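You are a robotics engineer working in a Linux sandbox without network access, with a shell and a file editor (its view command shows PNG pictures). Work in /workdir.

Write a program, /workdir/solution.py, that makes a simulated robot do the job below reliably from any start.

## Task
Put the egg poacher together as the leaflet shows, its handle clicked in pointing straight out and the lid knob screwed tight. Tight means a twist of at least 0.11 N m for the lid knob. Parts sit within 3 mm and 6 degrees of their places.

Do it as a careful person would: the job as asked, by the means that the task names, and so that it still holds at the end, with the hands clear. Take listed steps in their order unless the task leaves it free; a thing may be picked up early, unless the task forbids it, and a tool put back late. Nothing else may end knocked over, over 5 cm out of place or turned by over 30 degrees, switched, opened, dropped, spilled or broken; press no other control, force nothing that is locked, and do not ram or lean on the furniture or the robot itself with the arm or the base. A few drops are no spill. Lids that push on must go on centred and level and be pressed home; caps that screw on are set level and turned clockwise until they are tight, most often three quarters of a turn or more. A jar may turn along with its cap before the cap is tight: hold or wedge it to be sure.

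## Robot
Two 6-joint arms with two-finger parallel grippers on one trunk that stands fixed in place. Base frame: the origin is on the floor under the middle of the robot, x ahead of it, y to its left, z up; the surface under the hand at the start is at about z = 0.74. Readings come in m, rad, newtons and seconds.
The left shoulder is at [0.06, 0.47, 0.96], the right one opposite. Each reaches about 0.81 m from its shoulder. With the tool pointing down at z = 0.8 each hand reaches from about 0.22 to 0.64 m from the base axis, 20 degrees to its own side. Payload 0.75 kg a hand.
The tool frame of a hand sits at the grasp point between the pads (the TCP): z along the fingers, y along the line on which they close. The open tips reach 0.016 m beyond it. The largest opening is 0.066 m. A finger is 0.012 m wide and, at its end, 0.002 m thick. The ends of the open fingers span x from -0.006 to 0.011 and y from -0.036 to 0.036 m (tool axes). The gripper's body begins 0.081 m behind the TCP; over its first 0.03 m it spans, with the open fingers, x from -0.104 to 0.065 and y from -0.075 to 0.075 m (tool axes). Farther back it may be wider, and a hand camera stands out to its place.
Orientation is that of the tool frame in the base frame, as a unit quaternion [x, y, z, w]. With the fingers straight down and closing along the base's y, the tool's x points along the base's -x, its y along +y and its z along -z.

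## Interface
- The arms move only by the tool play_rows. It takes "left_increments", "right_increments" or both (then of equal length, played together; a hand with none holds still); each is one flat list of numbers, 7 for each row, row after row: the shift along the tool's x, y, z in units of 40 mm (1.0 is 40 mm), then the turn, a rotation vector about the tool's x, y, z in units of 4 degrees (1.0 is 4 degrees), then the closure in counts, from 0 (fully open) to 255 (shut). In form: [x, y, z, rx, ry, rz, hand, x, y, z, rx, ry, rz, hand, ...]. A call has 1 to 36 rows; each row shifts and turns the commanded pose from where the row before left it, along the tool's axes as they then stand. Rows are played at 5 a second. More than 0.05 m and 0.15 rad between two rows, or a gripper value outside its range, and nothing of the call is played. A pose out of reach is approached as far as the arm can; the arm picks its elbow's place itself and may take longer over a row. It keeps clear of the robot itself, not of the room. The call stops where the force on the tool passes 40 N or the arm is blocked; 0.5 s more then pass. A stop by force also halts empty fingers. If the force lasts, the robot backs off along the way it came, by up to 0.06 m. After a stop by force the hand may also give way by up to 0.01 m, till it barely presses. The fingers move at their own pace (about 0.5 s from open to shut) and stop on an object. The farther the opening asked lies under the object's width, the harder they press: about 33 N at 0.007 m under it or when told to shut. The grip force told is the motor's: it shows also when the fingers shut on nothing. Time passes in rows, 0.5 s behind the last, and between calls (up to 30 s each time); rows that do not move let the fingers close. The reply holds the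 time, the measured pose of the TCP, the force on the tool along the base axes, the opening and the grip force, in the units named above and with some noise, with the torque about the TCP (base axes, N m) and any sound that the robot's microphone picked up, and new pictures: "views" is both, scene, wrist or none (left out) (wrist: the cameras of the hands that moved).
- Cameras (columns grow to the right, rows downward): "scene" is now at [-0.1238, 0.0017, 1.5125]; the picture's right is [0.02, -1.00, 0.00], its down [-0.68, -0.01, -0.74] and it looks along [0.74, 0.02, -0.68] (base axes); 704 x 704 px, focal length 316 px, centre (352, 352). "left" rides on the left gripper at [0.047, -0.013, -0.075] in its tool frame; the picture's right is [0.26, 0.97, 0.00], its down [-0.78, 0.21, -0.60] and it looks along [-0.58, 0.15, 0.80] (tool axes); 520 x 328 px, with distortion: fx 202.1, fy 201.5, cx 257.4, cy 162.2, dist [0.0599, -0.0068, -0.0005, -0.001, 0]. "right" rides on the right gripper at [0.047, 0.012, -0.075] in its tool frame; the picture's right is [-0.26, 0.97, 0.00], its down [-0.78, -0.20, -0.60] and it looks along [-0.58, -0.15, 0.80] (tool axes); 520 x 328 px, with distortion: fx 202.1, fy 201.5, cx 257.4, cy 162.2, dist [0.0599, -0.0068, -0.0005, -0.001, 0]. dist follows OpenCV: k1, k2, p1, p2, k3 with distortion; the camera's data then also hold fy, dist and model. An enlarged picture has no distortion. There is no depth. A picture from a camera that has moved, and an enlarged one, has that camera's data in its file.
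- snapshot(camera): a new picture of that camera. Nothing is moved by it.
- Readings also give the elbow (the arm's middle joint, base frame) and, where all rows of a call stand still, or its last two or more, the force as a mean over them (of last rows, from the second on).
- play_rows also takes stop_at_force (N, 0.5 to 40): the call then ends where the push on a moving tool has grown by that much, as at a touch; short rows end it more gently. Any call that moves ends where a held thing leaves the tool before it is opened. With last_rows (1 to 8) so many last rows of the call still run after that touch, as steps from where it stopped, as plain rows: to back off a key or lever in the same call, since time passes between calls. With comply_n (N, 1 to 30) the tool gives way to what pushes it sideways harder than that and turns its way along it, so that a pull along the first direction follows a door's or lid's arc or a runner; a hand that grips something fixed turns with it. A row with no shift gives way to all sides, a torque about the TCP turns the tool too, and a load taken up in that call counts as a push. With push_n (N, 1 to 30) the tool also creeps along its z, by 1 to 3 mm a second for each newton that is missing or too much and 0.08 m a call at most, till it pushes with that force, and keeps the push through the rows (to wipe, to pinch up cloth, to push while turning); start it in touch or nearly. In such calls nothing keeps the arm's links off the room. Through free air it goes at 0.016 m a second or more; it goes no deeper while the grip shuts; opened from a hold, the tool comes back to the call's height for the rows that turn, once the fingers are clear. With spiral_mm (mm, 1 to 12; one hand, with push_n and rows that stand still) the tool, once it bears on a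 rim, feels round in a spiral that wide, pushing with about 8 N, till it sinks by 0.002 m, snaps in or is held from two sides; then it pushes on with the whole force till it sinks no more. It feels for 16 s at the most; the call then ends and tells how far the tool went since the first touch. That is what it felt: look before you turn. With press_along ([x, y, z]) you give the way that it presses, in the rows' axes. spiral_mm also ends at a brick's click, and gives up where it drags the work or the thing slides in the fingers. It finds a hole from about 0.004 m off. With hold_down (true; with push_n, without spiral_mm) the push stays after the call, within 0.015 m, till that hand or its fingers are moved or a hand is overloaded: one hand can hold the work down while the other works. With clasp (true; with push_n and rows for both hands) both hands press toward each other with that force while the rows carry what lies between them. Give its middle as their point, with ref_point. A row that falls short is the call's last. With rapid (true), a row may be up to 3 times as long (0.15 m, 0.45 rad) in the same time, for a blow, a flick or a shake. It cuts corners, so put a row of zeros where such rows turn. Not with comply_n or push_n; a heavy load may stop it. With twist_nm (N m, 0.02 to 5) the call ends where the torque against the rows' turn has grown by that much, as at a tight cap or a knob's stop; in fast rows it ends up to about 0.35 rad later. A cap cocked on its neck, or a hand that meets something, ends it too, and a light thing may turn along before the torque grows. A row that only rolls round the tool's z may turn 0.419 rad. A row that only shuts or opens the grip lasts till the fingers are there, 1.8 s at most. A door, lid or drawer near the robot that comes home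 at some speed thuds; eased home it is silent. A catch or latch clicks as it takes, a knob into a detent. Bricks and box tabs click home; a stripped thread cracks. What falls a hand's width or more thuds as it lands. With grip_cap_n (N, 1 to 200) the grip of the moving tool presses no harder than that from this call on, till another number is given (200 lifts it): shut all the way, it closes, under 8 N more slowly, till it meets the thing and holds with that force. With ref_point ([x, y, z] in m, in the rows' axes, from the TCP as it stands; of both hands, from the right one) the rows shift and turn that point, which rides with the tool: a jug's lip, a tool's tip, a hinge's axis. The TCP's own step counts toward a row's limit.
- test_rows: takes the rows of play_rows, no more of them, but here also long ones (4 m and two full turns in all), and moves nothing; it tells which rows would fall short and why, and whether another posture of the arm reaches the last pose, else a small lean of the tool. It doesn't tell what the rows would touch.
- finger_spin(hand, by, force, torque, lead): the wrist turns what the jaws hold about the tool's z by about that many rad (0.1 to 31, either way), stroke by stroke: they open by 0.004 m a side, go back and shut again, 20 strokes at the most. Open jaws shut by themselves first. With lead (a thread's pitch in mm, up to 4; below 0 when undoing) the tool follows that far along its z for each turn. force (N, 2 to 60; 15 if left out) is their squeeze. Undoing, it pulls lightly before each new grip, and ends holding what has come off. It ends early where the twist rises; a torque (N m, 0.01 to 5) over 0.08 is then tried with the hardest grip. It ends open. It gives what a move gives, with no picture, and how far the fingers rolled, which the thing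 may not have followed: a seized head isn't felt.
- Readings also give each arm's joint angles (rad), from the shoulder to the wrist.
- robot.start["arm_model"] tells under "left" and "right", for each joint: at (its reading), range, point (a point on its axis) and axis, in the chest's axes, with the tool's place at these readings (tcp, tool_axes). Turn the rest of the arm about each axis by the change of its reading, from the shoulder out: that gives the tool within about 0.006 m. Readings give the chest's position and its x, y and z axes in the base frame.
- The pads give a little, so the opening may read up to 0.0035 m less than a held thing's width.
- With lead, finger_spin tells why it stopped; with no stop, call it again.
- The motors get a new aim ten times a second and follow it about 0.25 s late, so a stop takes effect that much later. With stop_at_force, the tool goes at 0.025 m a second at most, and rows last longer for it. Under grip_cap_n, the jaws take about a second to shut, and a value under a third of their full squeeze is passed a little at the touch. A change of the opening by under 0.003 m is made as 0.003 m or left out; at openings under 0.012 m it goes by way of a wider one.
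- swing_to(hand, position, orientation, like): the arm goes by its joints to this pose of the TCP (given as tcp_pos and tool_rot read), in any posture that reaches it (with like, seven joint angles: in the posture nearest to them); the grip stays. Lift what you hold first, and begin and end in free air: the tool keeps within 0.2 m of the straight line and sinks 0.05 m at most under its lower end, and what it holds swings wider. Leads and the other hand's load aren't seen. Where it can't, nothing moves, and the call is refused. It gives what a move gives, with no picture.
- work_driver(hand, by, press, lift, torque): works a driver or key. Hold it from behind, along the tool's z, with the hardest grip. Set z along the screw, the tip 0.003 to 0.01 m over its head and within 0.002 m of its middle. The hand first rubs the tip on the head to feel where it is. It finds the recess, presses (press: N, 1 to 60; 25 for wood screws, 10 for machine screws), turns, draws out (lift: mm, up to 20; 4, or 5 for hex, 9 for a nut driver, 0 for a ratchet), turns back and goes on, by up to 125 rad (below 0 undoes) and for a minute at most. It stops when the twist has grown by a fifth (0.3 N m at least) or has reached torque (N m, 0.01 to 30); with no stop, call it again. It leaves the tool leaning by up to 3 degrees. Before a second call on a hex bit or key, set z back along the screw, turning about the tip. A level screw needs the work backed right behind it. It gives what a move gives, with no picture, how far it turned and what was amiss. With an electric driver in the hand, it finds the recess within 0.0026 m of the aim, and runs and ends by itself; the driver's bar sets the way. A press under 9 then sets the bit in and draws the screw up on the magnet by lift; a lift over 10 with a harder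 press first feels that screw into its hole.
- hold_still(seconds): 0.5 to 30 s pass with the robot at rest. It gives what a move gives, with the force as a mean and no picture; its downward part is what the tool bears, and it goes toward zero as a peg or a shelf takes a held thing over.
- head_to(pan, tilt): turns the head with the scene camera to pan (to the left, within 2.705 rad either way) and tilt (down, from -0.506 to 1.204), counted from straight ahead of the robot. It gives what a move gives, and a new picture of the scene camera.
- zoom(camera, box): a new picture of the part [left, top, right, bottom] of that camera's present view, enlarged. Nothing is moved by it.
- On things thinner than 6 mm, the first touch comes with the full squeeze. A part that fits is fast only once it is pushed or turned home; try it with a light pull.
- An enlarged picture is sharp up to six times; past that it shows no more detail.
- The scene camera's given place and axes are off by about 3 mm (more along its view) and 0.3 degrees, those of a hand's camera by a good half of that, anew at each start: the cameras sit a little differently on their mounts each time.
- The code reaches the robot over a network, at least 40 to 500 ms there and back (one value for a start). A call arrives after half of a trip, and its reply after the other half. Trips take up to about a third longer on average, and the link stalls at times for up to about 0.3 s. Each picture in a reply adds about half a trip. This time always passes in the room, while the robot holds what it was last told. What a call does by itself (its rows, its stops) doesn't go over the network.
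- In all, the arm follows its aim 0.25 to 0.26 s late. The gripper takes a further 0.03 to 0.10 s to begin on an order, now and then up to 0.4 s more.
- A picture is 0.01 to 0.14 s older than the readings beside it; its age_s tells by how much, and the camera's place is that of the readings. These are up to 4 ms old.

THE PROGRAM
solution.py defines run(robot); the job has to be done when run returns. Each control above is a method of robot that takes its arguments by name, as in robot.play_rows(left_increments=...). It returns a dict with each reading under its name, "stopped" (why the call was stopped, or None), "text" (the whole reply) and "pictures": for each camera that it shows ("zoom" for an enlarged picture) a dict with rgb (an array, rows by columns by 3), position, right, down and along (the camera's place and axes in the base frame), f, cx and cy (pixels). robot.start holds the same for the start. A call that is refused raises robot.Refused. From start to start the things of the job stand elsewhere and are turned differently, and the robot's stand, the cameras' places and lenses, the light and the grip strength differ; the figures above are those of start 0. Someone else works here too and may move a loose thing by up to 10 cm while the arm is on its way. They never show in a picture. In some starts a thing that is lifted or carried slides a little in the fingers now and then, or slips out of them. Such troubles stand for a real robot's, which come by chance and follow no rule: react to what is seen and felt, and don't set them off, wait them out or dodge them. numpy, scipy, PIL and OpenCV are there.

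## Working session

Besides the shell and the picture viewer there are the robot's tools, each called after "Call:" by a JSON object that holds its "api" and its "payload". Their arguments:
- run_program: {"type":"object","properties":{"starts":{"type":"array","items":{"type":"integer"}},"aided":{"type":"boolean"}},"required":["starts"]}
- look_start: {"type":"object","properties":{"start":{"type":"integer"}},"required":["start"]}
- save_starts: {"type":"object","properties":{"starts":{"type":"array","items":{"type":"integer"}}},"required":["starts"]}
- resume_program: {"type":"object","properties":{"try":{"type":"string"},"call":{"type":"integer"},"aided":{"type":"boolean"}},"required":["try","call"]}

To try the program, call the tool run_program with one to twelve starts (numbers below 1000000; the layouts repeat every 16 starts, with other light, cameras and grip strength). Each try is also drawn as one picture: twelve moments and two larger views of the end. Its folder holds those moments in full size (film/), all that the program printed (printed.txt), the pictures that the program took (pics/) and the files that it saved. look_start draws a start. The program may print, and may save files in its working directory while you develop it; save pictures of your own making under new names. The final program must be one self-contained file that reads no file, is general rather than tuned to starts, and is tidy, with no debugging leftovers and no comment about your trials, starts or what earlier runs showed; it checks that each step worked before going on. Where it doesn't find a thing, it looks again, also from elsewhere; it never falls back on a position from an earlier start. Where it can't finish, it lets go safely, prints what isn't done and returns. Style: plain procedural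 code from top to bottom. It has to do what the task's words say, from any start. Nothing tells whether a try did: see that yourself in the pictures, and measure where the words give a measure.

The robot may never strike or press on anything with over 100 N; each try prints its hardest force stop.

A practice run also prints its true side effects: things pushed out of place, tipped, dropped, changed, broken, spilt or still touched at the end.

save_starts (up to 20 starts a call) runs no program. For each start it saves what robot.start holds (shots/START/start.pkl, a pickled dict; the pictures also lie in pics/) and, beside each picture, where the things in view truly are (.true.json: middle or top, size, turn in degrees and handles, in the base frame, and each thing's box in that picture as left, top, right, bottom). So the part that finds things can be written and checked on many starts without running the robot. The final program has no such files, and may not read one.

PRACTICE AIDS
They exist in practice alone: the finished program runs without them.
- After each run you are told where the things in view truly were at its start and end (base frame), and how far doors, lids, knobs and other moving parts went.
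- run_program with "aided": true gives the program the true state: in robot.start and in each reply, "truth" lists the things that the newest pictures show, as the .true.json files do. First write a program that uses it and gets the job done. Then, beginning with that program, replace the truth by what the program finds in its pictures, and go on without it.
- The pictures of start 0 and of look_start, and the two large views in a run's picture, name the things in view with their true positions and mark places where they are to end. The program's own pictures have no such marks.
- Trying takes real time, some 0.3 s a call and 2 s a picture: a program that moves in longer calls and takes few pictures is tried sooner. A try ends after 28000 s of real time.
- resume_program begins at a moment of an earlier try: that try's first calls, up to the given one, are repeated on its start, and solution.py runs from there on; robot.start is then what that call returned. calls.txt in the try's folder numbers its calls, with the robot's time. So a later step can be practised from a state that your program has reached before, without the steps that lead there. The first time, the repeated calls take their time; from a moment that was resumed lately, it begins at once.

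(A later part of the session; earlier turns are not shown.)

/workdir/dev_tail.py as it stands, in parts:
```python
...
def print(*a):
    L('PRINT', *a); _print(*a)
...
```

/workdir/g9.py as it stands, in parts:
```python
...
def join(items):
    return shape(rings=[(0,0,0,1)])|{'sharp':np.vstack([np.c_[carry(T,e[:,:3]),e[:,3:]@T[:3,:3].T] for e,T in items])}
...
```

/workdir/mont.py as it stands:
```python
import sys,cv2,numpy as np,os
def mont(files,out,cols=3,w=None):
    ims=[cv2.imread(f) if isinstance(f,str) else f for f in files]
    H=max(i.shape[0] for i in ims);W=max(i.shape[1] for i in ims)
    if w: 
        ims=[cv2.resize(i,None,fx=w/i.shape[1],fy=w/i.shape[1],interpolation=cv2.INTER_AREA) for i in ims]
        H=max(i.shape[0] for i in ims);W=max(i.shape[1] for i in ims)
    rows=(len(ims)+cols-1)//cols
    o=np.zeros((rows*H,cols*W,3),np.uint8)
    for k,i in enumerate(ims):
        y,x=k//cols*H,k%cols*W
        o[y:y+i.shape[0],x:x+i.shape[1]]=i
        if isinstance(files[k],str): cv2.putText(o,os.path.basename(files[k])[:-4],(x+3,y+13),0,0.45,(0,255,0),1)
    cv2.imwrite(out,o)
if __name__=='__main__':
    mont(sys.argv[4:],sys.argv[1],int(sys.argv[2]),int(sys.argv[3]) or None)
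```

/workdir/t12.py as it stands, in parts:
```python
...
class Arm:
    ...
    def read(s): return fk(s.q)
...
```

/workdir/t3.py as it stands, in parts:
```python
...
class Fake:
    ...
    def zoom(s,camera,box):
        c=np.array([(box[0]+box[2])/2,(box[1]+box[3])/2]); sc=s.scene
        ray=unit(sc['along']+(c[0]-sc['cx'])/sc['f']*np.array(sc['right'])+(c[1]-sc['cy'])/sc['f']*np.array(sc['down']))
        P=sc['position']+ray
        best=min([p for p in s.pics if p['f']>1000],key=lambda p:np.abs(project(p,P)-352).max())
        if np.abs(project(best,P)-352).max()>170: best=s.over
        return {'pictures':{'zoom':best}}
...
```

```bash
cd /workdir; sed -n 940,982p runs/035_start71/calls.txt | tr '\n' ';'; echo; cat build.py; cat x9.py | head -60; cat dev_tail.py | head -120
```

```text
940 1488.2 s play_rows;941 1490.0 s play_rows;942 1491.8 s play_rows;943 1493.6 s play_rows;944 1493.8 s zoom;945 1500.1 s play_rows;946 1500.4 s zoom;947 1500.9 s zoom;948 1503.1 s play_rows;949 1504.5 s play_rows;950 1505.9 s play_rows;951 1507.1 s play_rows;952 1508.3 s play_rows;953 1509.5 s play_rows;954 1510.7 s play_rows;955 1511.8 s play_rows;956 1513.0 s play_rows;957 1514.2 s play_rows;958 1515.4 s play_rows;959 1516.6 s play_rows;960 1517.8 s play_rows;961 1519.0 s play_rows;962 1520.2 s play_rows;963 1520.4 s zoom;964 1523.3 s play_rows;965 1523.6 s zoom;966 1541.5 s play_rows;967 1541.8 s zoom;968 1542.9 s zoom;969 1545.7 s play_rows;970 1547.1 s play_rows;971 1547.3 s zoom;972 1549.8 s play_rows;973 1554.5 s play_rows;974 1554.8 s zoom;975 1557.6 s play_rows;976 1558.8 s play_rows;977 1560.0 s play_rows;978 1561.8 s play_rows;979 1564.8 s play_rows;980 1571.6 s play_rows;981 1571.8 s zoom;982 1572.6 s zoom;
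import glob,sys
src=''.join(open(f).read() for f in sorted(glob.glob('/workdir/src/[a-y]_*.py')))
open('/workdir/main.py','w').write(src)
if len(sys.argv)>1:
    open('/workdir/solution.py','w').write(src+('' if sys.argv[1]=='final' else '\n\n'+open('/workdir/dev_tail.py').read()+(open(sys.argv[1]).read() if sys.argv[1]!='dev' else '')))

_check = check_seat
def check_seat(job, pic, name):
    _check(job, pic, name)
    if name == 'insert': L('TRUTH', _truth('insert'), _truth('handle'))
    if name == 'insert' and name in job.seated and not _last.get('forced'):
        _last['forced'] = True; job.seated.remove(name); job.places[name] = _last['locate'].pose; L('FORCED')
def _run(robot):
    job = begin(robot)
    for _ in range(25):
        try:
            survey(job)
            if 'insert' in job.seated: break
            next_step(job)
        except Mishap as m:
            print(m); recover(job)
# ======================= development only =======================
import pickle, os, sys, time, traceback, functools, copy
sys.path.insert(0, '/workdir')
np.set_printoptions(precision=3, suppress=True, linewidth=200)
_log = open('log.txt', 'w'); _n = [0]; _depth = [0]; _last = {}; _pn = [0]; _t0 = time.time()
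_calls = open('calls.pkl', 'wb'); os.makedirs('d', exist_ok=True)
def L(*a):
    _print('  ' * _depth[0] + ' '.join(str(x) for x in a), file=_log, flush=True)
import builtins; _print = builtins.print
def print(*a):
    L('PRINT', *a); _print(*a)
def _show(T): return f"{np.round(T[:3,3]*1000,1)} yaw {yaw_of(T):.1f} ax {np.round(np.degrees(np.arcsin(T[:2,2])),1)}"
def _over(pic, items, covers=(), text='', s=1):
    im = np.ascontiguousarray(pic['rgb'][:, :, ::-1]); im = cv2.resize(im, None, fx=s, fy=s, interpolation=cv2.INTER_CUBIC)
    for k, (part, T) in enumerate(items):
        P, u, n = outline(pic, part, T, covers)
        for v, o in zip(u, usable(pic, u)):
            if abs(v).max() < 2000: cv2.circle(im, tuple(int(round(((x + .5) * s - .5) * 16)) for x in v), 10, [(0, 255, 0), (255, 255, 0), (255, 0, 255)][k % 3] if o else (0, 0, 255), -1, cv2.LINE_AA, 4)
    cv2.putText(im, text, (3, im.shape[0] - 6), 0, 0.45, (0, 0, 0), 3); cv2.putText(im, text, (3, im.shape[0] - 6), 0, 0.45, (0, 255, 0), 1)
    return im
def _slim(pic): return {k: v for k, v in pic.items() if k not in ('image', 'tensor')}
def _state(job): return copy.deepcopy({k: v for k, v in vars(job).items() if k not in ('robot',)})
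class _Robot:
    def __init__(s, r): s._r = r; s.start = r.start; s.Refused = r.Refused
    def __getattr__(s, name):
        def call(**k):
            _n[0] += 1
            r = getattr(s._r, name)(**k); _last['reply'] = r
            pickle.dump((_n[0], name, k, {a: b for a, b in r.items() if a not in ('pictures', 'truth')}), _calls); _calls.flush()
            if r.get('truth'): _last['truth'] = r['truth']
            if name in ('zoom', 'snapshot'): return r
            h = 'left' if 'left_increments' in k or k.get('hand') == 'left' else 'right'
            rows = np.array(k.get(h + '_increments', [0] * 7)).reshape(-1, 7)
            extra = [l for l in r['text'].split('\n') if l.strip() and not l.startswith(('left_', 'right_', 'chest', 'head', 'time', 'left joints', 'right joints'))]
            opt = {a: b for a, b in k.items() if a not in ('views', h + '_increments', 'hand')}
            T = frame(r[h + '_tcp_pos'], Rotation.from_quat(r[h + '_tool_rot']).as_rotvec())
            L(f"#{_n[0]} t{r['time']:.0f} {name[:4]} {h[0]} n{len(rows)} d{np.round(T[:3,:3] @ rows[:, :3].sum(0) * 40, 1)} g{rows[-1, 6]:.0f} -> {_show(T @ DOWN)} F{np.round(r[h + '_ft_force'], 1)} M{np.round(r[h + '_ft_torque'], 2)} op {r[h + '_opening'] * 1000:.1f}", opt or '', r['stopped'] or '', ' | '.join(extra))
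            return r
        return call
def _wrap(name, after=None, before=None):
    f = globals()[name]
    @functools.wraps(f)
    def g(job, *a, **k):
        L('>', name, *[x if isinstance(x, str) else _show(x) if getattr(x, 'shape', 0) == (4, 4) else f'{x:.4f}' if isinstance(x, float) else '' for x in a]); _depth[0] += 1
        st = before(job, *a) if before else None; r = None
        try:
            r = f(job, *a, **k); return r
        finally:
            if after: after(job, st, r, *a)
            _depth[0] -= 1
    globals()[name] = g
def _keep(name, key):
    f = globals()[name]
    def g(*a, **k):
        _last[key] = f(*a, **k); return _last[key]
    globals()[name] = g
_keep('hand_picture', 'pic'); _keep('close_up', 'zoom'); _keep('refine', 'fit')
def _dump(job, st, name, T, tag, pic, covers=()):
    _pn[0] += 1; f = f"d/{_pn[0]:03d}_{tag}_{name.replace(' ', '')}"
    sc = refine(pic, PARTS[name], T, T, loose(.01, .01, .01), covers, (2,)).score
    cv2.imwrite(f + '.jpg', _over(pic, [(PARTS[name], T)], covers, f'{f[2:]} {sc:.2f}'))
    pickle.dump({'pic': _slim(pic), 'job': st, 'T': T, 'now': {k: v for k, v in job.now.items() if k != 'pictures'}, 'truth': _last.get('truth')}, open(f + '.pkl', 'wb'))
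    return f'{f} score {sc:.2f}'
def _light(job, *a):
    s = _state(job); s.pop('scene', None); s['now'] = {k: v for k, v in s['now'].items() if k != 'pictures'}; return s
def _a_sight(job, st, r, hand, name, *a):
    T = job.places[name]; d = gap(st['places'][name], T)
    L(_dump(job, st, name, T, 'see', _last['pic'], covers_of(job, name)), _show(T), 'moved', np.round(d[:3] * 1000, 1), np.round(np.degrees(d[3:]), 1), 'lean', np.round(np.degrees(job.lean[hand]), 1))
def _a_load(job, st, r, hand, *a):
    name = st['held'][hand]; d = gap(frame(-PADS) @ st['grasp'][hand], frame(-PADS) @ job.grasp[hand])
    L(_dump(job, st, name, _last['pic']['tool'] @ job.grasp[hand], 'load', _last['pic']), 'grasp changed', np.round(d[:3] * 1000, 1), np.round(np.degrees(d[3:]), 1))
def _a_exam(job, st, r, ov, name, *a):
    if r is not None: L(_dump(job, st, name, r.pose, 'exam', _last['zoom'], covers_of(job, name)), _show(r.pose), f'{r.score:.2f}')
def _b_survey(job):
    pickle.dump(_state(job), open(f'd/state_{_n[0]}.pkl', 'wb')); L('STATE', _n[0], f'real {time.time() - _t0:.0f}s')
_wrap('sight', _a_sight, _light); _wrap('sight_load', _a_load, _light); _wrap('examine', _a_exam, _light); _wrap('survey', None, _b_survey)
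_wrap('lower', lambda job, st, r, *a: L('short', None if r is None else np.round(r * 1000, 1)))
for _f in ('take_hold', 'sink', 'set_down', 'shift', 'draw_pan', 'put_on', 'click_in_handle', 'tighten_knob', 'fetch', 'clear_hands', 'find_from_elsewhere'): _wrap(_f)
def _truth(name): return ' '.join(f"{t['name'].split()[-1]}{t['centre']}y{t['yaw']}t{t['tilt']}" for t in _last.get('truth', []) if t['name'].split()[-1] in ('pan', name.split()[0]))
_wrap('let_go')
_wrap('is_in', lambda job, st, r, seat: L('off seat', r, np.round(gap(seat, load_pose(job)) * [1000, 1000, 1000, 57, 57, 57], 1)))
_wrap('single_out', lambda job, st, r, pic, name: L('single', name, f'{r:.2f}', np.round(gap(st, job.places[name]) * [1000, 1000, 1000, 57, 57, 57], 1)[[0, 1, 2, 5]]), lambda job, pic, name: job.places[name])
_wrap('miss', lambda job, st, r, seat: r is None or L('miss', np.round(r[0] * 1000, 1), _truth(job.held['right'])))
def _a_spot(job, st, r, *a): r and L(_dump(job, st, 'pan', r[1].pose, 'spot', r[0]), f'{r[1].score:.2f}', np.round(gap(job.surveyed['pan'][0], r[1].pose)[:3] * 1000, 1))
_wrap('spot_pan', _a_spot, _light)
def _a_sits(job, st, r, pic, name):
    T = _last['locate'].pose; seat = min(seats(job, name), key=lambda S: np.linalg.norm(gap(S, T) / np.repeat([MM, 0.1], 3)))
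    L(_dump(job, st, name, T, 'sits', pic, covers_of(job, name)), name in job.seated and name not in job.doubted, np.round(gap(seat, T) * [1000, 1000, 1000, 57, 57, 57], 1))
_keep('locate', 'locate'); _wrap('check_seat', _a_sits, _light)
_wrap('track_pan', lambda job, st, r, *a: L('pan', _show(job.places['pan']), f"{_last['locate'].score:.2f}", _truth('pan')))
_begin = begin
def begin(robot):
    if robot.start['time'] > 1:
        import glob
        def near(f):
            now = pickle.load(open(f, 'rb'))['now']; return abs(now['time'] - robot.start['time']) + 1000 * np.abs(np.subtract(now['right_tcp_pos'], robot.start['right_tcp_pos'])).sum()
        f = min(sorted(glob.glob('/workdir/runs/*/d/state_*.pkl'))[-400:], key=near); _n[0] = int(f.split('_')[-1][:-4]); L('RESUME', f, near(f))
        job = SimpleNamespace(**pickle.load(open(f, 'rb'))); job.robot = robot
        for k, v in dict(snapped=False, turned=0., touched=set(), misses=dict.fromkeys(PARTS, 0), doubted=set(), tight=False, tries=dict.fromkeys(PARTS, 0), shifts=dict.fromkeys(PARTS, 0)).items(): job.__dict__.setdefault(k, v)
        job.seated = list(job.seated); job.__dict__.setdefault('descent', {}); job.__dict__.setdefault('lens', dict.fromkeys(SHOULDER, dict(f=202., cx=257.4, cy=162.2)))
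        if 'left_tcp_pos' in robot.start: job.now = robot.start
        return job
    return _begin(robot)
_run = run
def run(robot):
    try: _run(_Robot(robot))
    except Exception: L(traceback.format_exc()); print(traceback.format_exc()[-200:])
    L('END', f'real {time.time() - _t0:.0f}s')
_skew_of = skew_of
def skew_of(pan, handle):
    s = _skew_of(pan, handle); _pn[0] += 1; f = f"d/{_pn[0]:03d}_skew"; pic = _last['zoom']
    cv2.imwrite(f + '.jpg', _over(pic, [(PAN, pan), (HANDLE, handle)], (), f'{f[2:]} {s:.1f}'))
    L(f, f"skew {s:.1f} score {_last['locate'].score:.2f}", _show(pan), _show(handle), _truth('handle'))
    return s
```

```bash
cd /workdir; grep -h "is_in\|spiral" runs/0[23]*/printed.txt | grep -i "knob" | head -50
```

```text
(no output)
```

```bash
cd /workdir
python3 - <<'E'
import glob,re
for f in sorted(glob.glob('runs/02[5-9]*/log.txt')+glob.glob('runs/03*/log.txt')):
    t=open(f).read().split('\n'); on=False; out=[]
    for l in t:
        s=l.strip()
        if s.startswith('> put_on'): on='knob' in s
        if s.startswith('> tighten'): on=False
        if on and s.startswith('off seat'): out.append(s[9:].replace('  ',' ')[:32])
        if on and 'push_n' in s: out.append(('SPIRAL ' if 'spiral' in s else 'press ')+s.split('}')[-1][:150])
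        if on and s.startswith('miss'): out.append(s[:30])
    if out: print(f[5:-8],' ; '.join(out))
E
```

```text
025_start0 True [ 0.2 -0.5 6.1 0.2 0.3 0.1] ; True [ 0.2 -0.5 6.1 0.2 0.3 0.1]
025_start11 True [0.7 2. 6. 0.4 0.4 0.7] ; True [0.7 2. 6. 0.4 0.4 0.7]
025_start12 False [-0.1 1.1 12.5 -0.  0.1 0. ; SPIRAL  stopped in row 4 (right hand): it sank and bears again, or is held from two sides; the commanded pose is now the measured one the right tool went sin ; True [ 2.2 5.5 5.2 0.1 -0.1 0.9]
025_start13 True [ 1.8 1.5 5. -0.  0.1 0.1] ; True [ 1.8 1.5 5. -0.  0.1 0.1]
025_start14 False [ 0.3 0.6 11.7 -0. -0.3 -0 ; SPIRAL  stopped in row 4 (right hand): it sank and bears again, or is held from two sides; the commanded pose is now the measured one the right tool went sin ; True [-4.6 0.8 5. -0.3 -0.6 -0.4
025_start15 False [ 0.6 -0.4 10.3 -0. -0.3 - ; SPIRAL  stopped in row 4 (right hand): it sank and bears again, or is held from two sides; the commanded pose is now the measured one the right tool went sin ; True [-3.4 2.9 3.5 -0.2 -0.4 -0.
025_start2 True [ 0.7 -0.7 6.5 -0.4 0.2 -0. ; True [ 0.7 -0.7 6.5 -0.4 0.2 -0.
025_start3 True [ 0.7 -0.8 4.  0.1 -0.  0.1 ; True [ 0.7 -0.8 4.  0.1 -0.  0.1
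025_start7 False [ 1.7 0.8 11.5 0.4 0.  0.5 ; SPIRAL   the right tool went since the first touch: [0.0006, -0.0085, -0.0001] ; False [ 2.1 -7.3 11.4 1.1 0.1 0. ; miss [ 4.8 -7.4  0. ] knob[0.4 ; True [-1.6 1.2 4.7 0.8 -0.5 0.8] ; True [-1.6 1.2 4.7 0.8 -0.5 0.8]
025_start9 True [-0.1 -0.7 4.1 -0.1 -0. -0. ; True [-0.1 -0.7 4.1 -0.1 -0. -0.
026_start16 False [-0.2 -0.3 10.5 -0.  0.2 - ; SPIRAL  stopped in row 4 (right hand): it sank and bears again, or is held from two sides; the commanded pose is now the measured one the right tool went sin ; True [-2.3 -6.7 4.7 0.2 -0.3 -0.
026_start17 False [ 1.4 2. 11.7 0.2 -0. -0.2 ; SPIRAL  stopped in row 4 (right hand): it sank and bears again, or is held from two sides; the commanded pose is now the measured one the right tool went sin ; True [-1.5 -2.4 4.5 0.7 -0.8 0.3
026_start18 True [1.2 0.1 5.8 0.4 0.3 0.7] ; True [1.2 0.1 5.8 0.4 0.3 0.7]
026_start19 False [ 0. -1.1 8.5 0.3 0.1 -0.2 ; SPIRAL  stopped in row 4 (right hand): it sank and bears again, or is held from two sides; the commanded pose is now the measured one the right tool went sin ; True [-0.2 -1.4 3.6 0.5 -0.2 -0.
026_start20 True [1.2 0.8 4.2 0.2 0.1 0.1] ; True [1.2 0.8 4.2 0.2 0.1 0.1]
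026_start21 True [ 0.  0.8 4.2 -0.1 -0.2 -0. ; True [ 0.  0.8 4.2 -0.1 -0.2 -0.
026_start22 False [-0.1 0. 11.6 0.1 0.5 0.3] ; SPIRAL  stopped in row 4 (right hand): it sank and bears again, or is held from two sides; the commanded pose is now the measured one the right tool went sin ; True [-0.3 2.6 4.9 0.6 0.1 0.6]
026_start23 False [-0.3 0.1 12.  0.2 -0.1 0. ; SPIRAL  stopped in row 4 (right hand): it sank and bears again, or is held from two sides; the commanded pose is now the measured one the right tool went sin ; True [-3.4 -0.1 4.9 0.6 -0.4 1.1
026_start24 False [ 0.6 0.2 13.4 0.  0.1 -0. ; SPIRAL   the right tool went since the first touch: [-0.0025, -0.0037, 0.0] ; False [-1.7 -3.1 13.  0.6 -1.1 - ; miss [ 3.1 -2.6  0. ] ; True [-3.6 0.2 5.9 0.6 -0.9 -0.8 ; True [-3.6 0.2 5.9 0.6 -0.9 -0.8
026_start25 False [-0.  0.2 12. -0.4 0.3 -0. ; SPIRAL  stopped in row 4 (right hand): it sank and bears again, or is held from two sides; the commanded pose is now the measured one the right tool went sin ; True [-2.8 -4.2 5.4 0.2 0.1 -0.3
026_start26 False [-1.  1.3 11.  0.3 0.8 1.2 ; SPIRAL  stopped in row 4 (right hand): it sank and bears again, or is held from two sides; the commanded pose is now the measured one the right tool went sin ; True [-5. -3.4 4.1 0.5 0.5 1.6]
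026_start27 False [-0.3 0.1 12.5 -0.3 0.4 -0 ; SPIRAL  stopped in row 4 (right hand): it sank and bears again, or is held from two sides; the commanded pose is now the measured one the right tool went sin ; True [-3.6 -2.2 5.8 1. -0.5 -0.3
027_start28 False [-1.  0.6 10.5 0.2 0.5 0.6 ; SPIRAL  stopped in row 4 (right hand): it sank and bears again, or is held from two sides; the commanded pose is now the measured one the right tool went sin ; True [-3.5 -2.9 3.4 1.  0.1 1. ]
027_start29 True [ 0.8 1.7 4.1 -0.2 -0.2 -0. ; True [ 0.8 1.7 4.1 -0.2 -0.2 -0.
027_start30 False [ 0.3 -0.1 11.3 0.1 -0.2 0 ; SPIRAL  stopped in row 4 (right hand): it sank and bears again, or is held from two sides; the commanded pose is now the measured one the right tool went sin ; True [-1.8 -5.4 3.9 0.5 -0.5 0. 
027_start31 False [ 0.7 -0.9 12. -0.4 0.4 -0 ; SPIRAL  stopped in row 4 (right hand): it sank and bears again, or is held from two sides; the commanded pose is now the measured one the right tool went sin ; True [-2.7 -4.2 5. -0.6 -0.5 -0.
027_start36 False [-0.9 -0.9 8.3 0.2 0.4 0.1 ; SPIRAL  stopped in row 4 (right hand): it sank and bears again, or is held from two sides; the commanded pose is now the measured one the right tool went sin ; True [-1.9 -0.6 3.1 0.2 0.4 0.1]
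027_start37 True [-1.5 0.8 4.2 -0.2 0.4 0.2] ; True [-1.5 0.8 4.2 -0.2 0.4 0.2]
027_start38 False [ 0.3 -0.9 11.4 -0.2 0.9 0 ; SPIRAL  stopped in row 4 (right hand): it sank and bears again, or is held from two sides; the commanded pose is now the measured one the right tool went sin ; True [-2.2 3.8 4.5 0.  0.3 -0.6]
027_start39 False [ 2.2 1.2 11.5 0.5 -0.4 0. ; SPIRAL   the right tool went since the first touch: [-0.0003, -0.0079, 0.0002] ; False [ 1.9 -6.5 11.6 0.5 -0.2 1 ; miss [ 5.8 -4.6  0. ] ; True [-3.5 -1.3 7.  0.3 0.2 0.6] ; True [-3.5 -1.3 7.  0.3 0.2 0.6]
027_start40 True [-1.  1.4 5.  0.1 -0.1 0.1] ; True [-1.  1.4 5.  0.1 -0.1 0.1]
027_start41 True [ 0.7 -0.7 4.2 -0.1 -0. -0. ; True [ 0.7 -0.7 4.2 -0.1 -0. -0.
027_start42 False [ 1.2 1.9 12.4 -0.  1.1 0. ; SPIRAL  stopped in row 4 (right hand): it sank and bears again, or is held from two sides; the commanded pose is now the measured one the right tool went sin ; True [ 1.9 -2.7 4.4 -0.3 2.1 1. 
027_start43 False [-0.  1. 12. -0.4 -0.2 -0. ; SPIRAL  stopped in row 4 (right hand): it sank and bears again, or is held from two sides; the commanded pose is now the measured one the right tool went sin ; True [-5.3 -1.1 5.3 -0.5 -0.4 -0
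```

```bash
cd /workdir && cat > y1.py <<'E'
import numpy as np
from scipy.spatial.transform import Rotation
def run(robot):
    def show(tag, r):
        extra=[l for l in r['text'].split('\n') if l.strip() and not l.startswith(('left_','right_','chest','head','time'))]
        print(tag, r['time'], r['right_tcp_pos'], r['right_ft_force'], r['right_opening'], r['stopped'], extra)
    def truth():
        r=robot.zoom(camera='scene', box=[250,200,500,450])
        print([(t['name'].split()[-1], t['centre'], t['yaw'], t['tilt']) for t in r['truth'] if t['name'].split()[-1] in ('pan','lid','knob')])
    r=robot.start; show('start', r); truth()
    down=[float(v) for v in -Rotation.from_quat(r['right_tool_rot']).as_matrix()[2]]
    Z=[0,0,0,0,0,0,255]
    r=robot.play_rows(right_increments=Z*6, views='none', push_n=7, press_along=down); show('press', r); truth()
    r=robot.play_rows(right_increments=Z*6, views='none', push_n=7, press_along=down, spiral_mm=5); show('spiral', r); truth()
    r=robot.play_rows(right_increments=[0,0,0,0,0,-1.5,255]*10, views='none'); show('back', r); truth()
    for k in range(5):
        r=robot.play_rows(right_increments=[0,0,-0.1,0,0,0,255]*2+Z*2, views='none'); show('up', r); truth()
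E
cp y1.py solution.py
```

```text
(no output)
```

Call:
{"api": "resume_program", "payload": {"try": "035_start71", "call": 962, "aided": true}}

```text
start 71: the program ran to its end; ended at 1554 s after 17 calls; force stops 0; side effects: poacher knob is still touched; picture: runs/036_start71/film.png
truly, at the start (base frame, m): poacher insert middle [0.586, 0.298, 0.766], turned 97.0 degrees; poaching cup middle [0.396, 0.339, 0.774], turned -175.0 degrees; poaching cup middle [0.432, 0.217, 0.774], turned -180.0 degrees; poaching cup middle [0.343, 0.161, 0.762], turned 88.0 degrees; poaching cup middle [0.418, -0.003, 0.774], turned 94.0 degrees; glass poacher lid middle [0.591, -0.427, 0.785], turned -107.0 degrees; lid knob middle [0.362, -0.153, 0.754], turned 22.0 degrees; pan handle middle [0.425, -0.338, 0.775], turned -90.0 degrees; beech pastry board middle [0.55, -0.07, 0.756], turned -90.0 degrees; poacher pan middle [0.59, -0.038, 0.781], turned -90.0 degrees
truly, at the end (base frame, m): poacher insert middle [0.494, -0.13, 0.808], turned 105.0 degrees; poaching cup middle [0.469, -0.175, 0.795], turned -120.0 degrees; poaching cup middle [0.45, -0.104, 0.795], turned 151.0 degrees; poaching cup middle [0.52, -0.085, 0.795], turned 61.0 degrees; poaching cup middle [0.54, -0.156, 0.795], turned -31.0 degrees; glass poacher lid middle [0.492, -0.129, 0.836], turned 152.0 degrees; lid knob middle [0.491, -0.124, 0.901], turned 23.0 degrees; pan handle middle [0.542, -0.307, 0.791], turned -74.0 degrees; poacher pan middle [0.496, -0.142, 0.781], turned -75.0 degrees; beech pastry board middle [0.55, -0.07, 0.756], turned -90.0 degrees; leaflet middle [0.82, -0.07, 0.873], turned -90.0 degrees
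start 1520.2 [0.4911, -0.1334, 0.8865] [-0.9, -0.6, 7.1] 0.0405 None ["right joints allow a turn about the tool's z of: [2.443, -3.491]"]
[('lid', [0.49, -0.131, 0.836], 95.0, 0), ('knob', [0.49, -0.131, 0.876], -37.0, 0), ('pan', [0.491, -0.145, 0.781], -83.0, 0)]
press 1522.6 [0.4912, -0.1335, 0.8861] [-1.6, -1.5, 11.1] 0.0405 None ["right joints allow a turn about the tool's z of: [2.443, -3.491]"]
[('lid', [0.49, -0.131, 0.836], 95.0, 0), ('knob', [0.49, -0.131, 0.876], -37.0, 0), ('pan', [0.491, -0.145, 0.781], -83.0, 0)]
spiral 1540.0 [0.4936, -0.1319, 0.8853] [-13.9, -12.8, 9.6] 0.0405 None ["right joints allow a turn about the tool's z of: [2.443, -3.491]", 'the right tool went since the first touch: [0.0023, 0.0015, -0.0007]']
[('lid', [0.492, -0.129, 0.836], 103.0, 0), ('knob', [0.492, -0.129, 0.876], -37.0, 0), ('pan', [0.494, -0.143, 0.781], -76.0, 0)]
back 1543.2 [0.4948, -0.1304, 0.8854] [-6.0, -5.6, 7.8] 0.0405 None ["right joints allow a turn about the tool's z of: [3.491, -2.443]"]
[('lid', [0.494, -0.128, 0.836], 150.0, 0), ('knob', [0.494, -0.128, 0.876], 21.0, 0), ('pan', [0.496, -0.142, 0.781], -75.0, 0)]
up 1545.2 [0.4944, -0.1304, 0.8855] [-2.1, -4.1, 2.6] 0.0405 None ["right joints allow a turn about the tool's z of: [3.491, -2.443]"]
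[('lid', [0.493, -0.128, 0.836], 151.0, 0), ('knob', [0.493, -0.128, 0.876], 22.0, 0), ('pan', [0.496, -0.142, 0.781], -75.0, 0)]
up 1547.2 [0.4927, -0.1314, 0.8868] [-7.4, -7.7, -2.3] 0.0405 None ["right joints allow a turn about the tool's z of: [3.491, -2.443]"]
[('lid', [0.492, -0.129, 0.836], 152.0, 0), ('knob', [0.491, -0.128, 0.878], 23.0, 0), ('pan', [0.496, -0.142, 0.781], -75.0, 0)]
up 1549.3 [0.4909, -0.1288, 0.8931] [-6.7, -5.3, -2.5] 0.0405 None ["right joints allow a turn about the tool's z of: [3.491, -2.443]"]
[('lid', [0.492, -0.129, 0.836], 152.0, 0), ('knob', [0.49, -0.126, 0.884], 23.0, 1), ('pan', [0.496, -0.142, 0.781], -75.0, 0)]
up 1551.3 [0.4919, -0.1274, 0.9038] [-9.4, -6.0, -2.3] 0.0405 None ["right joints allow a turn about the tool's z of: [3.491, -2.443]"]
[('lid', [0.492, -0.129, 0.836], 152.0, 0), ('knob', [0.491, -0.125, 0.894], 23.0, 0), ('pan', [0.496, -0.142, 0.781], -75.0, 0)]
up 1553.3 [0.4924, -0.1273, 0.9106] [-7.7, -5.6, -3.2] 0.0405 None ["right joints allow a turn about the tool's z of: [3.491, -2.443]"]
[('lid', [0.492, -0.129, 0.836], 152.0, 0), ('knob', [0.491, -0.124, 0.901], 23.0, 0), ('pan', [0.496, -0.142, 0.781], -75.0, 0)]
```

```bash
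cd /workdir && cp final_v2.py solution.py; cat dv.py; cat src/c_pictures.py; cat runs/035_start71/pics/984_right.json | head -c 900
```

```text
from scipy.spatial import cKDTree
from main import *
import pickle,time
from mont import mont
np.set_printoptions(precision=3,suppress=True,linewidth=200)
def load(f): return pickle.load(open(f,'rb'))
def getpic(f): return prepare(load(f)['pic'])
def show(T): return f"p {np.round(T[:3,3]*1000,1)} yaw {yaw_of(T):.1f} tilt {tilt_of(T):.1f} axis {np.round(np.degrees(T[:2,2]),1)}"
def over(pic,items,s=1,covers=(),crop=None,text=None):
    im=np.ascontiguousarray(pic['rgb'][:,:,::-1])
    im=cv2.resize(im,None,fx=s,fy=s,interpolation=cv2.INTER_CUBIC) if s!=1 else im.copy()
    allp=[]
    for k,(part,T) in enumerate(items):
        P,u,n=outline(pic,part,T,covers)
        ok=usable(pic,u); allp.append(u)
        for v,o in zip(u,ok):
            if abs(v).max()<2000: cv2.circle(im,tuple(int(round(((x+.5)*s-.5)*16)) for x in v),12,[(0,255,0),(255,255,0),(255,0,255)][k%3] if o else (0,0,255),-1,cv2.LINE_AA,4)
    if crop and sum(map(len,allp)):
        u=np.vstack(allp)*s; lo=np.maximum(u.min(0)-crop,0).astype(int); hi=(u.max(0)+crop).astype(int)
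        if lo[0]<im.shape[1]-5 and lo[1]<im.shape[0]-5 and hi.min()>5: im=im[lo[1]:hi[1],lo[0]:hi[0]].copy()
    if text: cv2.putText(im,text,(3,13),0,0.45,(0,0,0),3); cv2.putText(im,text,(3,13),0,0.45,(0,255,0),1)
    return im
def shapefit(make,x0,free,pics,poses,iters=(6,4,3,2,2,1.5,1.5),sps=None,covers=None,sig=3,groups=None):
    x=dict(x0); poses=list(poses); pri=list(poses); nf=len(free)
    for reach in iters:
        part=make(x); N=nf+6*len(pics); rows=[]
        alts=[make({**x,k:x[k]+1e-3}) for k in free]
        for al in alts: al.solid=al.solid*0; al.boxes=al.boxes[:0]
        for i,(pic,T) in enumerate(zip(pics,poses)):
            P,u,n=outline(pic,part,T,covers[i] if covers else ()); ok=usable(pic,u); P,u,n=P[ok],u[ok],n[ok]
            off,cl=edge_offsets(pic,u,n,reach); J=np.zeros((len(P),N)); eye=carry(np.linalg.inv(T),pic['position'])
            for j,al in enumerate(alts):
                Q,_=edges_seen(al,eye); d,k=cKDTree(Q).query(P)
                J[:,j]=((project(pic,carry(T,Q[k]))-u)*n).sum(1)/1e-3*(d<2e-5)
            for j,d in enumerate(1e-5*np.eye(6)): J[:,nf+6*i+j]=((project(pic,carry(moved(T,d[:3],d[3:]),P))-u)*n).sum(1)/1e-5
            rows.append((J,off,cl))
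        J,off,cl=(np.concatenate(v) for v in zip(*rows))
        H=np.diag(np.r_[np.ones(nf)/sig**2,np.tile(1/np.r_[[.01]*3,np.radians([3,3,10])]**2,len(pics))])
        for i,sp in enumerate(sps or []):
            if sp is not None: H[nf+6*i:nf+6*i+6,nf+6*i:nf+6*i+6]=np.linalg.inv(sp)
        if groups is not None:
            G=np.array(groups); H[nf:,nf:]=np.linalg.inv(np.kron(G[:,None]==G,loose(15,3,10))+np.kron(np.eye(len(G)),loose(.3,.15,.15)))
        g=np.r_[[x0[k]-x[k] for k in free],np.concatenate([gap(a,b) for a,b in zip(poses,pri)])]
        st=np.zeros(N)
        for _ in range(5):
            w=cl**2/(1+((off-J@st)/(.3*reach))**2)**2
            A=J.T@(J*w[:,None])+H; st=np.linalg.solve(A,J.T@(w*off)+H@g)
        for j,k in enumerate(free): x[k]+=st[j]
        poses=[moved(T,st[nf+6*i:nf+6*i+3],st[nf+6*i+3:nf+6*i+6]) for i,T in enumerate(poses)]
    sd=np.sqrt(np.diag(np.linalg.inv(A)))
    print({k:f'{x[k]:.2f}±{sd[j]:.2f}' for j,k in enumerate(free)})
    return x,poses
def toolpose(r,h):
    return frame(r[h+'_tcp_pos'],Rotation.from_quat(r[h+'_tool_rot']).as_rotvec())
def mask_fingers(pic,tool,opening):
    for side in (1,-1):
        c=(np.array(FINGER_HULL)*MM+[0,opening/2,0])*[1,side,1]
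        blot(pic,pic['free'],carry(tool,np.vstack([np.linspace(a,b,8) for a in c for b in c])))


# ---------------------------------------------------------------- pictures

def project(pic, points):
    d = np.asarray(points, float) - pic["position"]
    depth = np.maximum(d @ pic["along"], 0.004)
    x, y = d @ pic["right"] / depth, d @ pic["down"] / depth
    if "dist" in pic:
        k1, k2, p1, p2 = pic["dist"][:4]
        r2 = np.minimum(x * x + y * y, 4.0)
        k = 1 + k1 * r2 + k2 * r2 * r2
        x, y = x * k + 2 * p1 * x * y + p2 * (r2 + 2 * x * x), y * k + p1 * (r2 + 2 * y * y) + 2 * p2 * x * y
    return np.stack([pic["cx"] + pic["f"] * x, pic["cy"] + pic.get("fy", pic["f"]) * y], -1)


def sample(image, pixels):
    flat = pixels.reshape(-1, pixels.shape[-2], 2).astype(np.float32)
    out = cv2.remap(image, flat, None, cv2.INTER_LINEAR, borderMode=cv2.BORDER_REPLICATE)
    return out.reshape(pixels.shape[:-1] + image.shape[2:])


def prepare(pic):
    """A copy of a picture with what the edge search needs; "free" marks the pixels that may be used."""
    image = 16 * np.sqrt(pic["rgb"].astype(np.float32) + 4)
    soft = cv2.GaussianBlur(image, (0, 0), 1.2)
    gx, gy = cv2.Sobel(soft, -1, 1, 0, scale=1 / 8), cv2.Sobel(soft, -1, 0, 1, scale=1 / 8)
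    return {**pic, **{key: np.array(pic[key], float) for key in ("position", "right", "down", "along")},
            "image": cv2.GaussianBlur(image, (0, 0), 0.7),
            "tensor": np.dstack([(gx * gx).sum(2), (gx * gy).sum(2), (gy * gy).sum(2)]),
            "free": np.pad(np.ones(np.subtract(image.shape[:2], 6), np.uint8), 3)}


def usable(pic, pixels):
    rows, columns = pic["free"].shape
    return pic["free"][np.clip(pixels[..., 1], 0, rows - 1).astype(int),
                       np.clip(pixels[..., 0], 0, columns - 1).astype(int)] > 0


def blot(pic, mask, points):
    """Clears the pixels of a mask that the hull of some points takes up in a picture."""
    points = points[(points - pic["position"]) @ pic["along"] > 0.008]
    if len(points):
        hull = cv2.convexHull(project(pic, points).astype(np.int32))
        cv2.fillPoly(mask, [hull], 0)
        cv2.polylines(mask, [hull], True, 0, 7)


def outline(pic, part, T, covers=()):
    """A part's edge points that should show in a picture: in its own frame, as pixels, and their normals."""
    points, tangents = edges_seen(part, carry(np.linalg.inv(T), pic["position"]))
    world = carry(T, points)
    show = ((world - pic["position"]) @ pic["along"] > 0.02) & ~covered(covers, world, pic["position"])
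    pixels = project(pic, world)
    along = unit(project(pic, carry(T, points + 1e-4 * tangents)) - pixels)
    return points[show], pixels[show], along[show][:, ::-1] * [1, -1]


def edge_strength(pic, pixels, normals):
    """From 0 to 1: how clearly edges with these normals run through each set of pixels."""
    xx, xy, yy = np.moveaxis(sample(pic["tensor"], pixels), -1, 0)
    across = xx * normals[..., 0] ** 2 + 2 * xy * normals[..., 0] * normals[..., 1] + yy * normals[..., 1] ** 2
    g = np.maximum(np.sqrt(np.maximum(across, 0)) - 1.5 * np.sqrt(np.maximum(xx + yy - across, 0)), 0)
    show = usable(pic, pixels)
    return (g / (g + 3.0) * show).sum(-1) / (0.5 * show.sum(-1) + 0.5 * show.shape[-1])


def edge_offsets(pic, pixels, normals, reach):
    """For each pixel, the way along its normal to the best edge within reach, and that edge's clearness."""
    steps = np.arange(-reach - 1.0, reach + 1.01, 0.5)
    line = pixels[:, None] + steps[None, :, None] * normals[:, None]
    side = normals[:, None, ::-1] * [1, -1]
    colours = sum(sample(pic["image"], line + s * side) for s in (-1.2, 0, 1.2)) / 3
    g = np.linalg.norm(colours[:, 2:] - colours[:, :-2], axis=2)
    a, b, c = g[:, :-2], g[:, 1:-1], g[:, 2:]
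    at = steps[2:-2]
    clear = b / (b + 5.0) * ((b >= a) & (b > c)) * usable(pic, line[:, 2:-2])
    best = (np.arange(len(g)), np.argmax(clear * np.exp(-(at / reach) ** 2), axis=1))
    fine = 0.25 * (a[best] - c[best]) / np.minimum(a[best] - 2 * b[best] + c[best], -1e-6)
    return at[best[1]] + np.clip(fine, -0.25, 0.25), clear[best]


def loose(shift, tilt, turn, rise=None):
    """A spread of so many mm sideways and up, and degrees of tilt and turn."""
    return np.diag(np.r_[np.array([shift, shift, shift if rise is None else rise]) * MM,
                         np.radians([tilt, tilt, turn])] ** 2)


def refine(pic, part, T, prior, spread, covers=(), reaches=(6, 4, 3, 2, 2)):
    """Pulls a part's pose onto the picture's edges, held loosely to the prior pose by the 6 x 6 spread.
    The fit holds the pose, its spread, and as its score the share of the edges that the picture bears out."""
    hold = np.linalg.inv(spread)
    for reach in reaches:
        points, pixels, normals = outline(pic, part, T, covers)
        show = usable(pic, pixels)
        if show.sum() < 10:
            return SimpleNamespace(pose=T, spread=spread, score=0.0, borne=0.0)
        points, pixels, normals = points[show], pixels[show], normals[show]
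        offsets, clear = edge_offsets(pic, pixels, normals, reach)
        arms = points @ T[:3, :3].T
        rates = np.stack([((project(pic, T[:3, 3] + arms + d) - pixels) * normals).sum(1)
                          for d in 1e-5 * np.eye(3)], 1) / 1e-5
        J = np.c_[rates, np.cross(arms, rates)]
        pull, step = hold @ gap(T, prior), np.zeros(6)
        for _ in range(4):
            w = 0.5 * clear ** 2 / (1 + ((offsets - J @ step) / (0.3 * reach)) ** 2) ** 2
            firm = J.T @ (J * w[:, None]) + hold
            step = np.linalg.solve(firm, J.T @ (w * offsets) + pull)
        T = moved(T, step[:3], step[3:])
    borne = np.minimum(clear / 0.6, 1) * np.exp(-0.5 * ((offsets - J @ step) / 0.8) ** 2)
    return SimpleNamespace(pose=T, spread=np.linalg.inv(firm), score=borne.sum() / (len(borne) + 4),
                           borne=borne.sum())


def merit(fit):
    """A fit's worth beside one that shows other edges of the part: its score, weighted by how many bear it out."""
    return fit.score * fit.borne ** 0.5


def grid(half_x, half_y, stride):
    """Level shifts in rows and columns, up to so far each way."""
    xs, ys = (np.arange(-round(half / stride), round(half / stride) + 1) * stride for half in (half_x, half_y))
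    return np.stack(np.meshgrid(xs, ys, [0.0], indexing="ij"), -1)[:, :, 0]


def peaks(score, size, keep):
    """The rows and columns of the highest few local maxima."""
    score = score.astype(np.float32)
    found = np.argwhere(score >= cv2.dilate(score, np.ones((size, size), np.uint8)))
    return sorted(map(tuple, found), key=lambda k: -score[k])[:keep]


def sweep(pic, part, T, half_x, half_y, covers=(), keep=2):
    """The best few places for a part as it slides level by up to so far from T, with their scores."""
    points, _, normals = outline(pic, part, T, covers)
    if len(points) < 10:
        return []
    pick = slice(None, None, max(1, len(points) // 80))
    world = carry(T, points[pick])
    stride = max(1.8 * np.linalg.norm(world.mean(0) - pic["position"]) / pic["f"], min(half_x / 16, 4 * MM))
    shifts = grid(half_x, half_y, stride)
    score = np.vstack([edge_strength(pic, project(pic, rows[:, :, None] + world), normals[pick])
                       for rows in np.array_split(shifts, 1 + shifts.size // 12000)])
    return [(score[k], moved(T, shifts[k])) for k in peaks(score, 5, keep)]


def locate(pic, part, guesses, radius, spread, covers=(), keep=5):
    """The best fit of a part that lies within radius of one of the guessed poses."""
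    starts = sorted(((score, T) for guess in guesses for score, T in sweep(pic, part, guess, radius, radius, covers)),
                    key=lambda start: -start[0])[:keep]
    fits = [refine(pic, part, T, T, spread, covers) for _, T in starts]
    fits.append(SimpleNamespace(pose=guesses[0], spread=spread, score=0.0, borne=0.0))
    return max(fits, key=lambda fit: fit.score)


def best_turn(pic, part, fit, spread, covers=()):
    """The fit, or a better one with the part turned about its own axis. The pan's turn shows by its lug alone."""
    if not part.period or part is HANDLE:
        return fit
    mark = LUG if part is PAN else part
    stride = min(np.degrees(2.5 * MM / part.radius), part.period / 12)
    turned = [fit.pose @ spin(a) for a in np.arange(0, part.period, stride)]
    views = [outline(pic, mark, T, covers)[1:] for T in turned]
    score = np.array([edge_strength(pic, *view) * len(view[0]) ** 0.5 if len(view[0]) > 9 else 0 for view in views])
    fits = [fit] + [refine(pic, part, turned[k], turned[k], spread, covers, (4, 3, 2, 2))
                    for k, _ in peaks(score[:, None], 5, 3)]
    marks = [refine(pic, mark, fit.pose, fit.pose, loose(0.3, 0.1, 0.1), covers, (2,)) for fit in fits]
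    return fits[np.argmax([merit(seen) for seen in marks])]
{"position": [0.4087, -0.1873, 1.0585], "right": [-0.3965, 0.9172, -0.0393], "down": [0.7483, 0.3477, 0.5649], "along": [0.5318, 0.1945, -0.8243], "f": 202.1, "cx": 257.4, "cy": 162.2, "fy": 201.5, "dist": [0.0599, -0.0068, -0.0005, -0.001, 0], "model": "radial", "age_s": 0.033}
```

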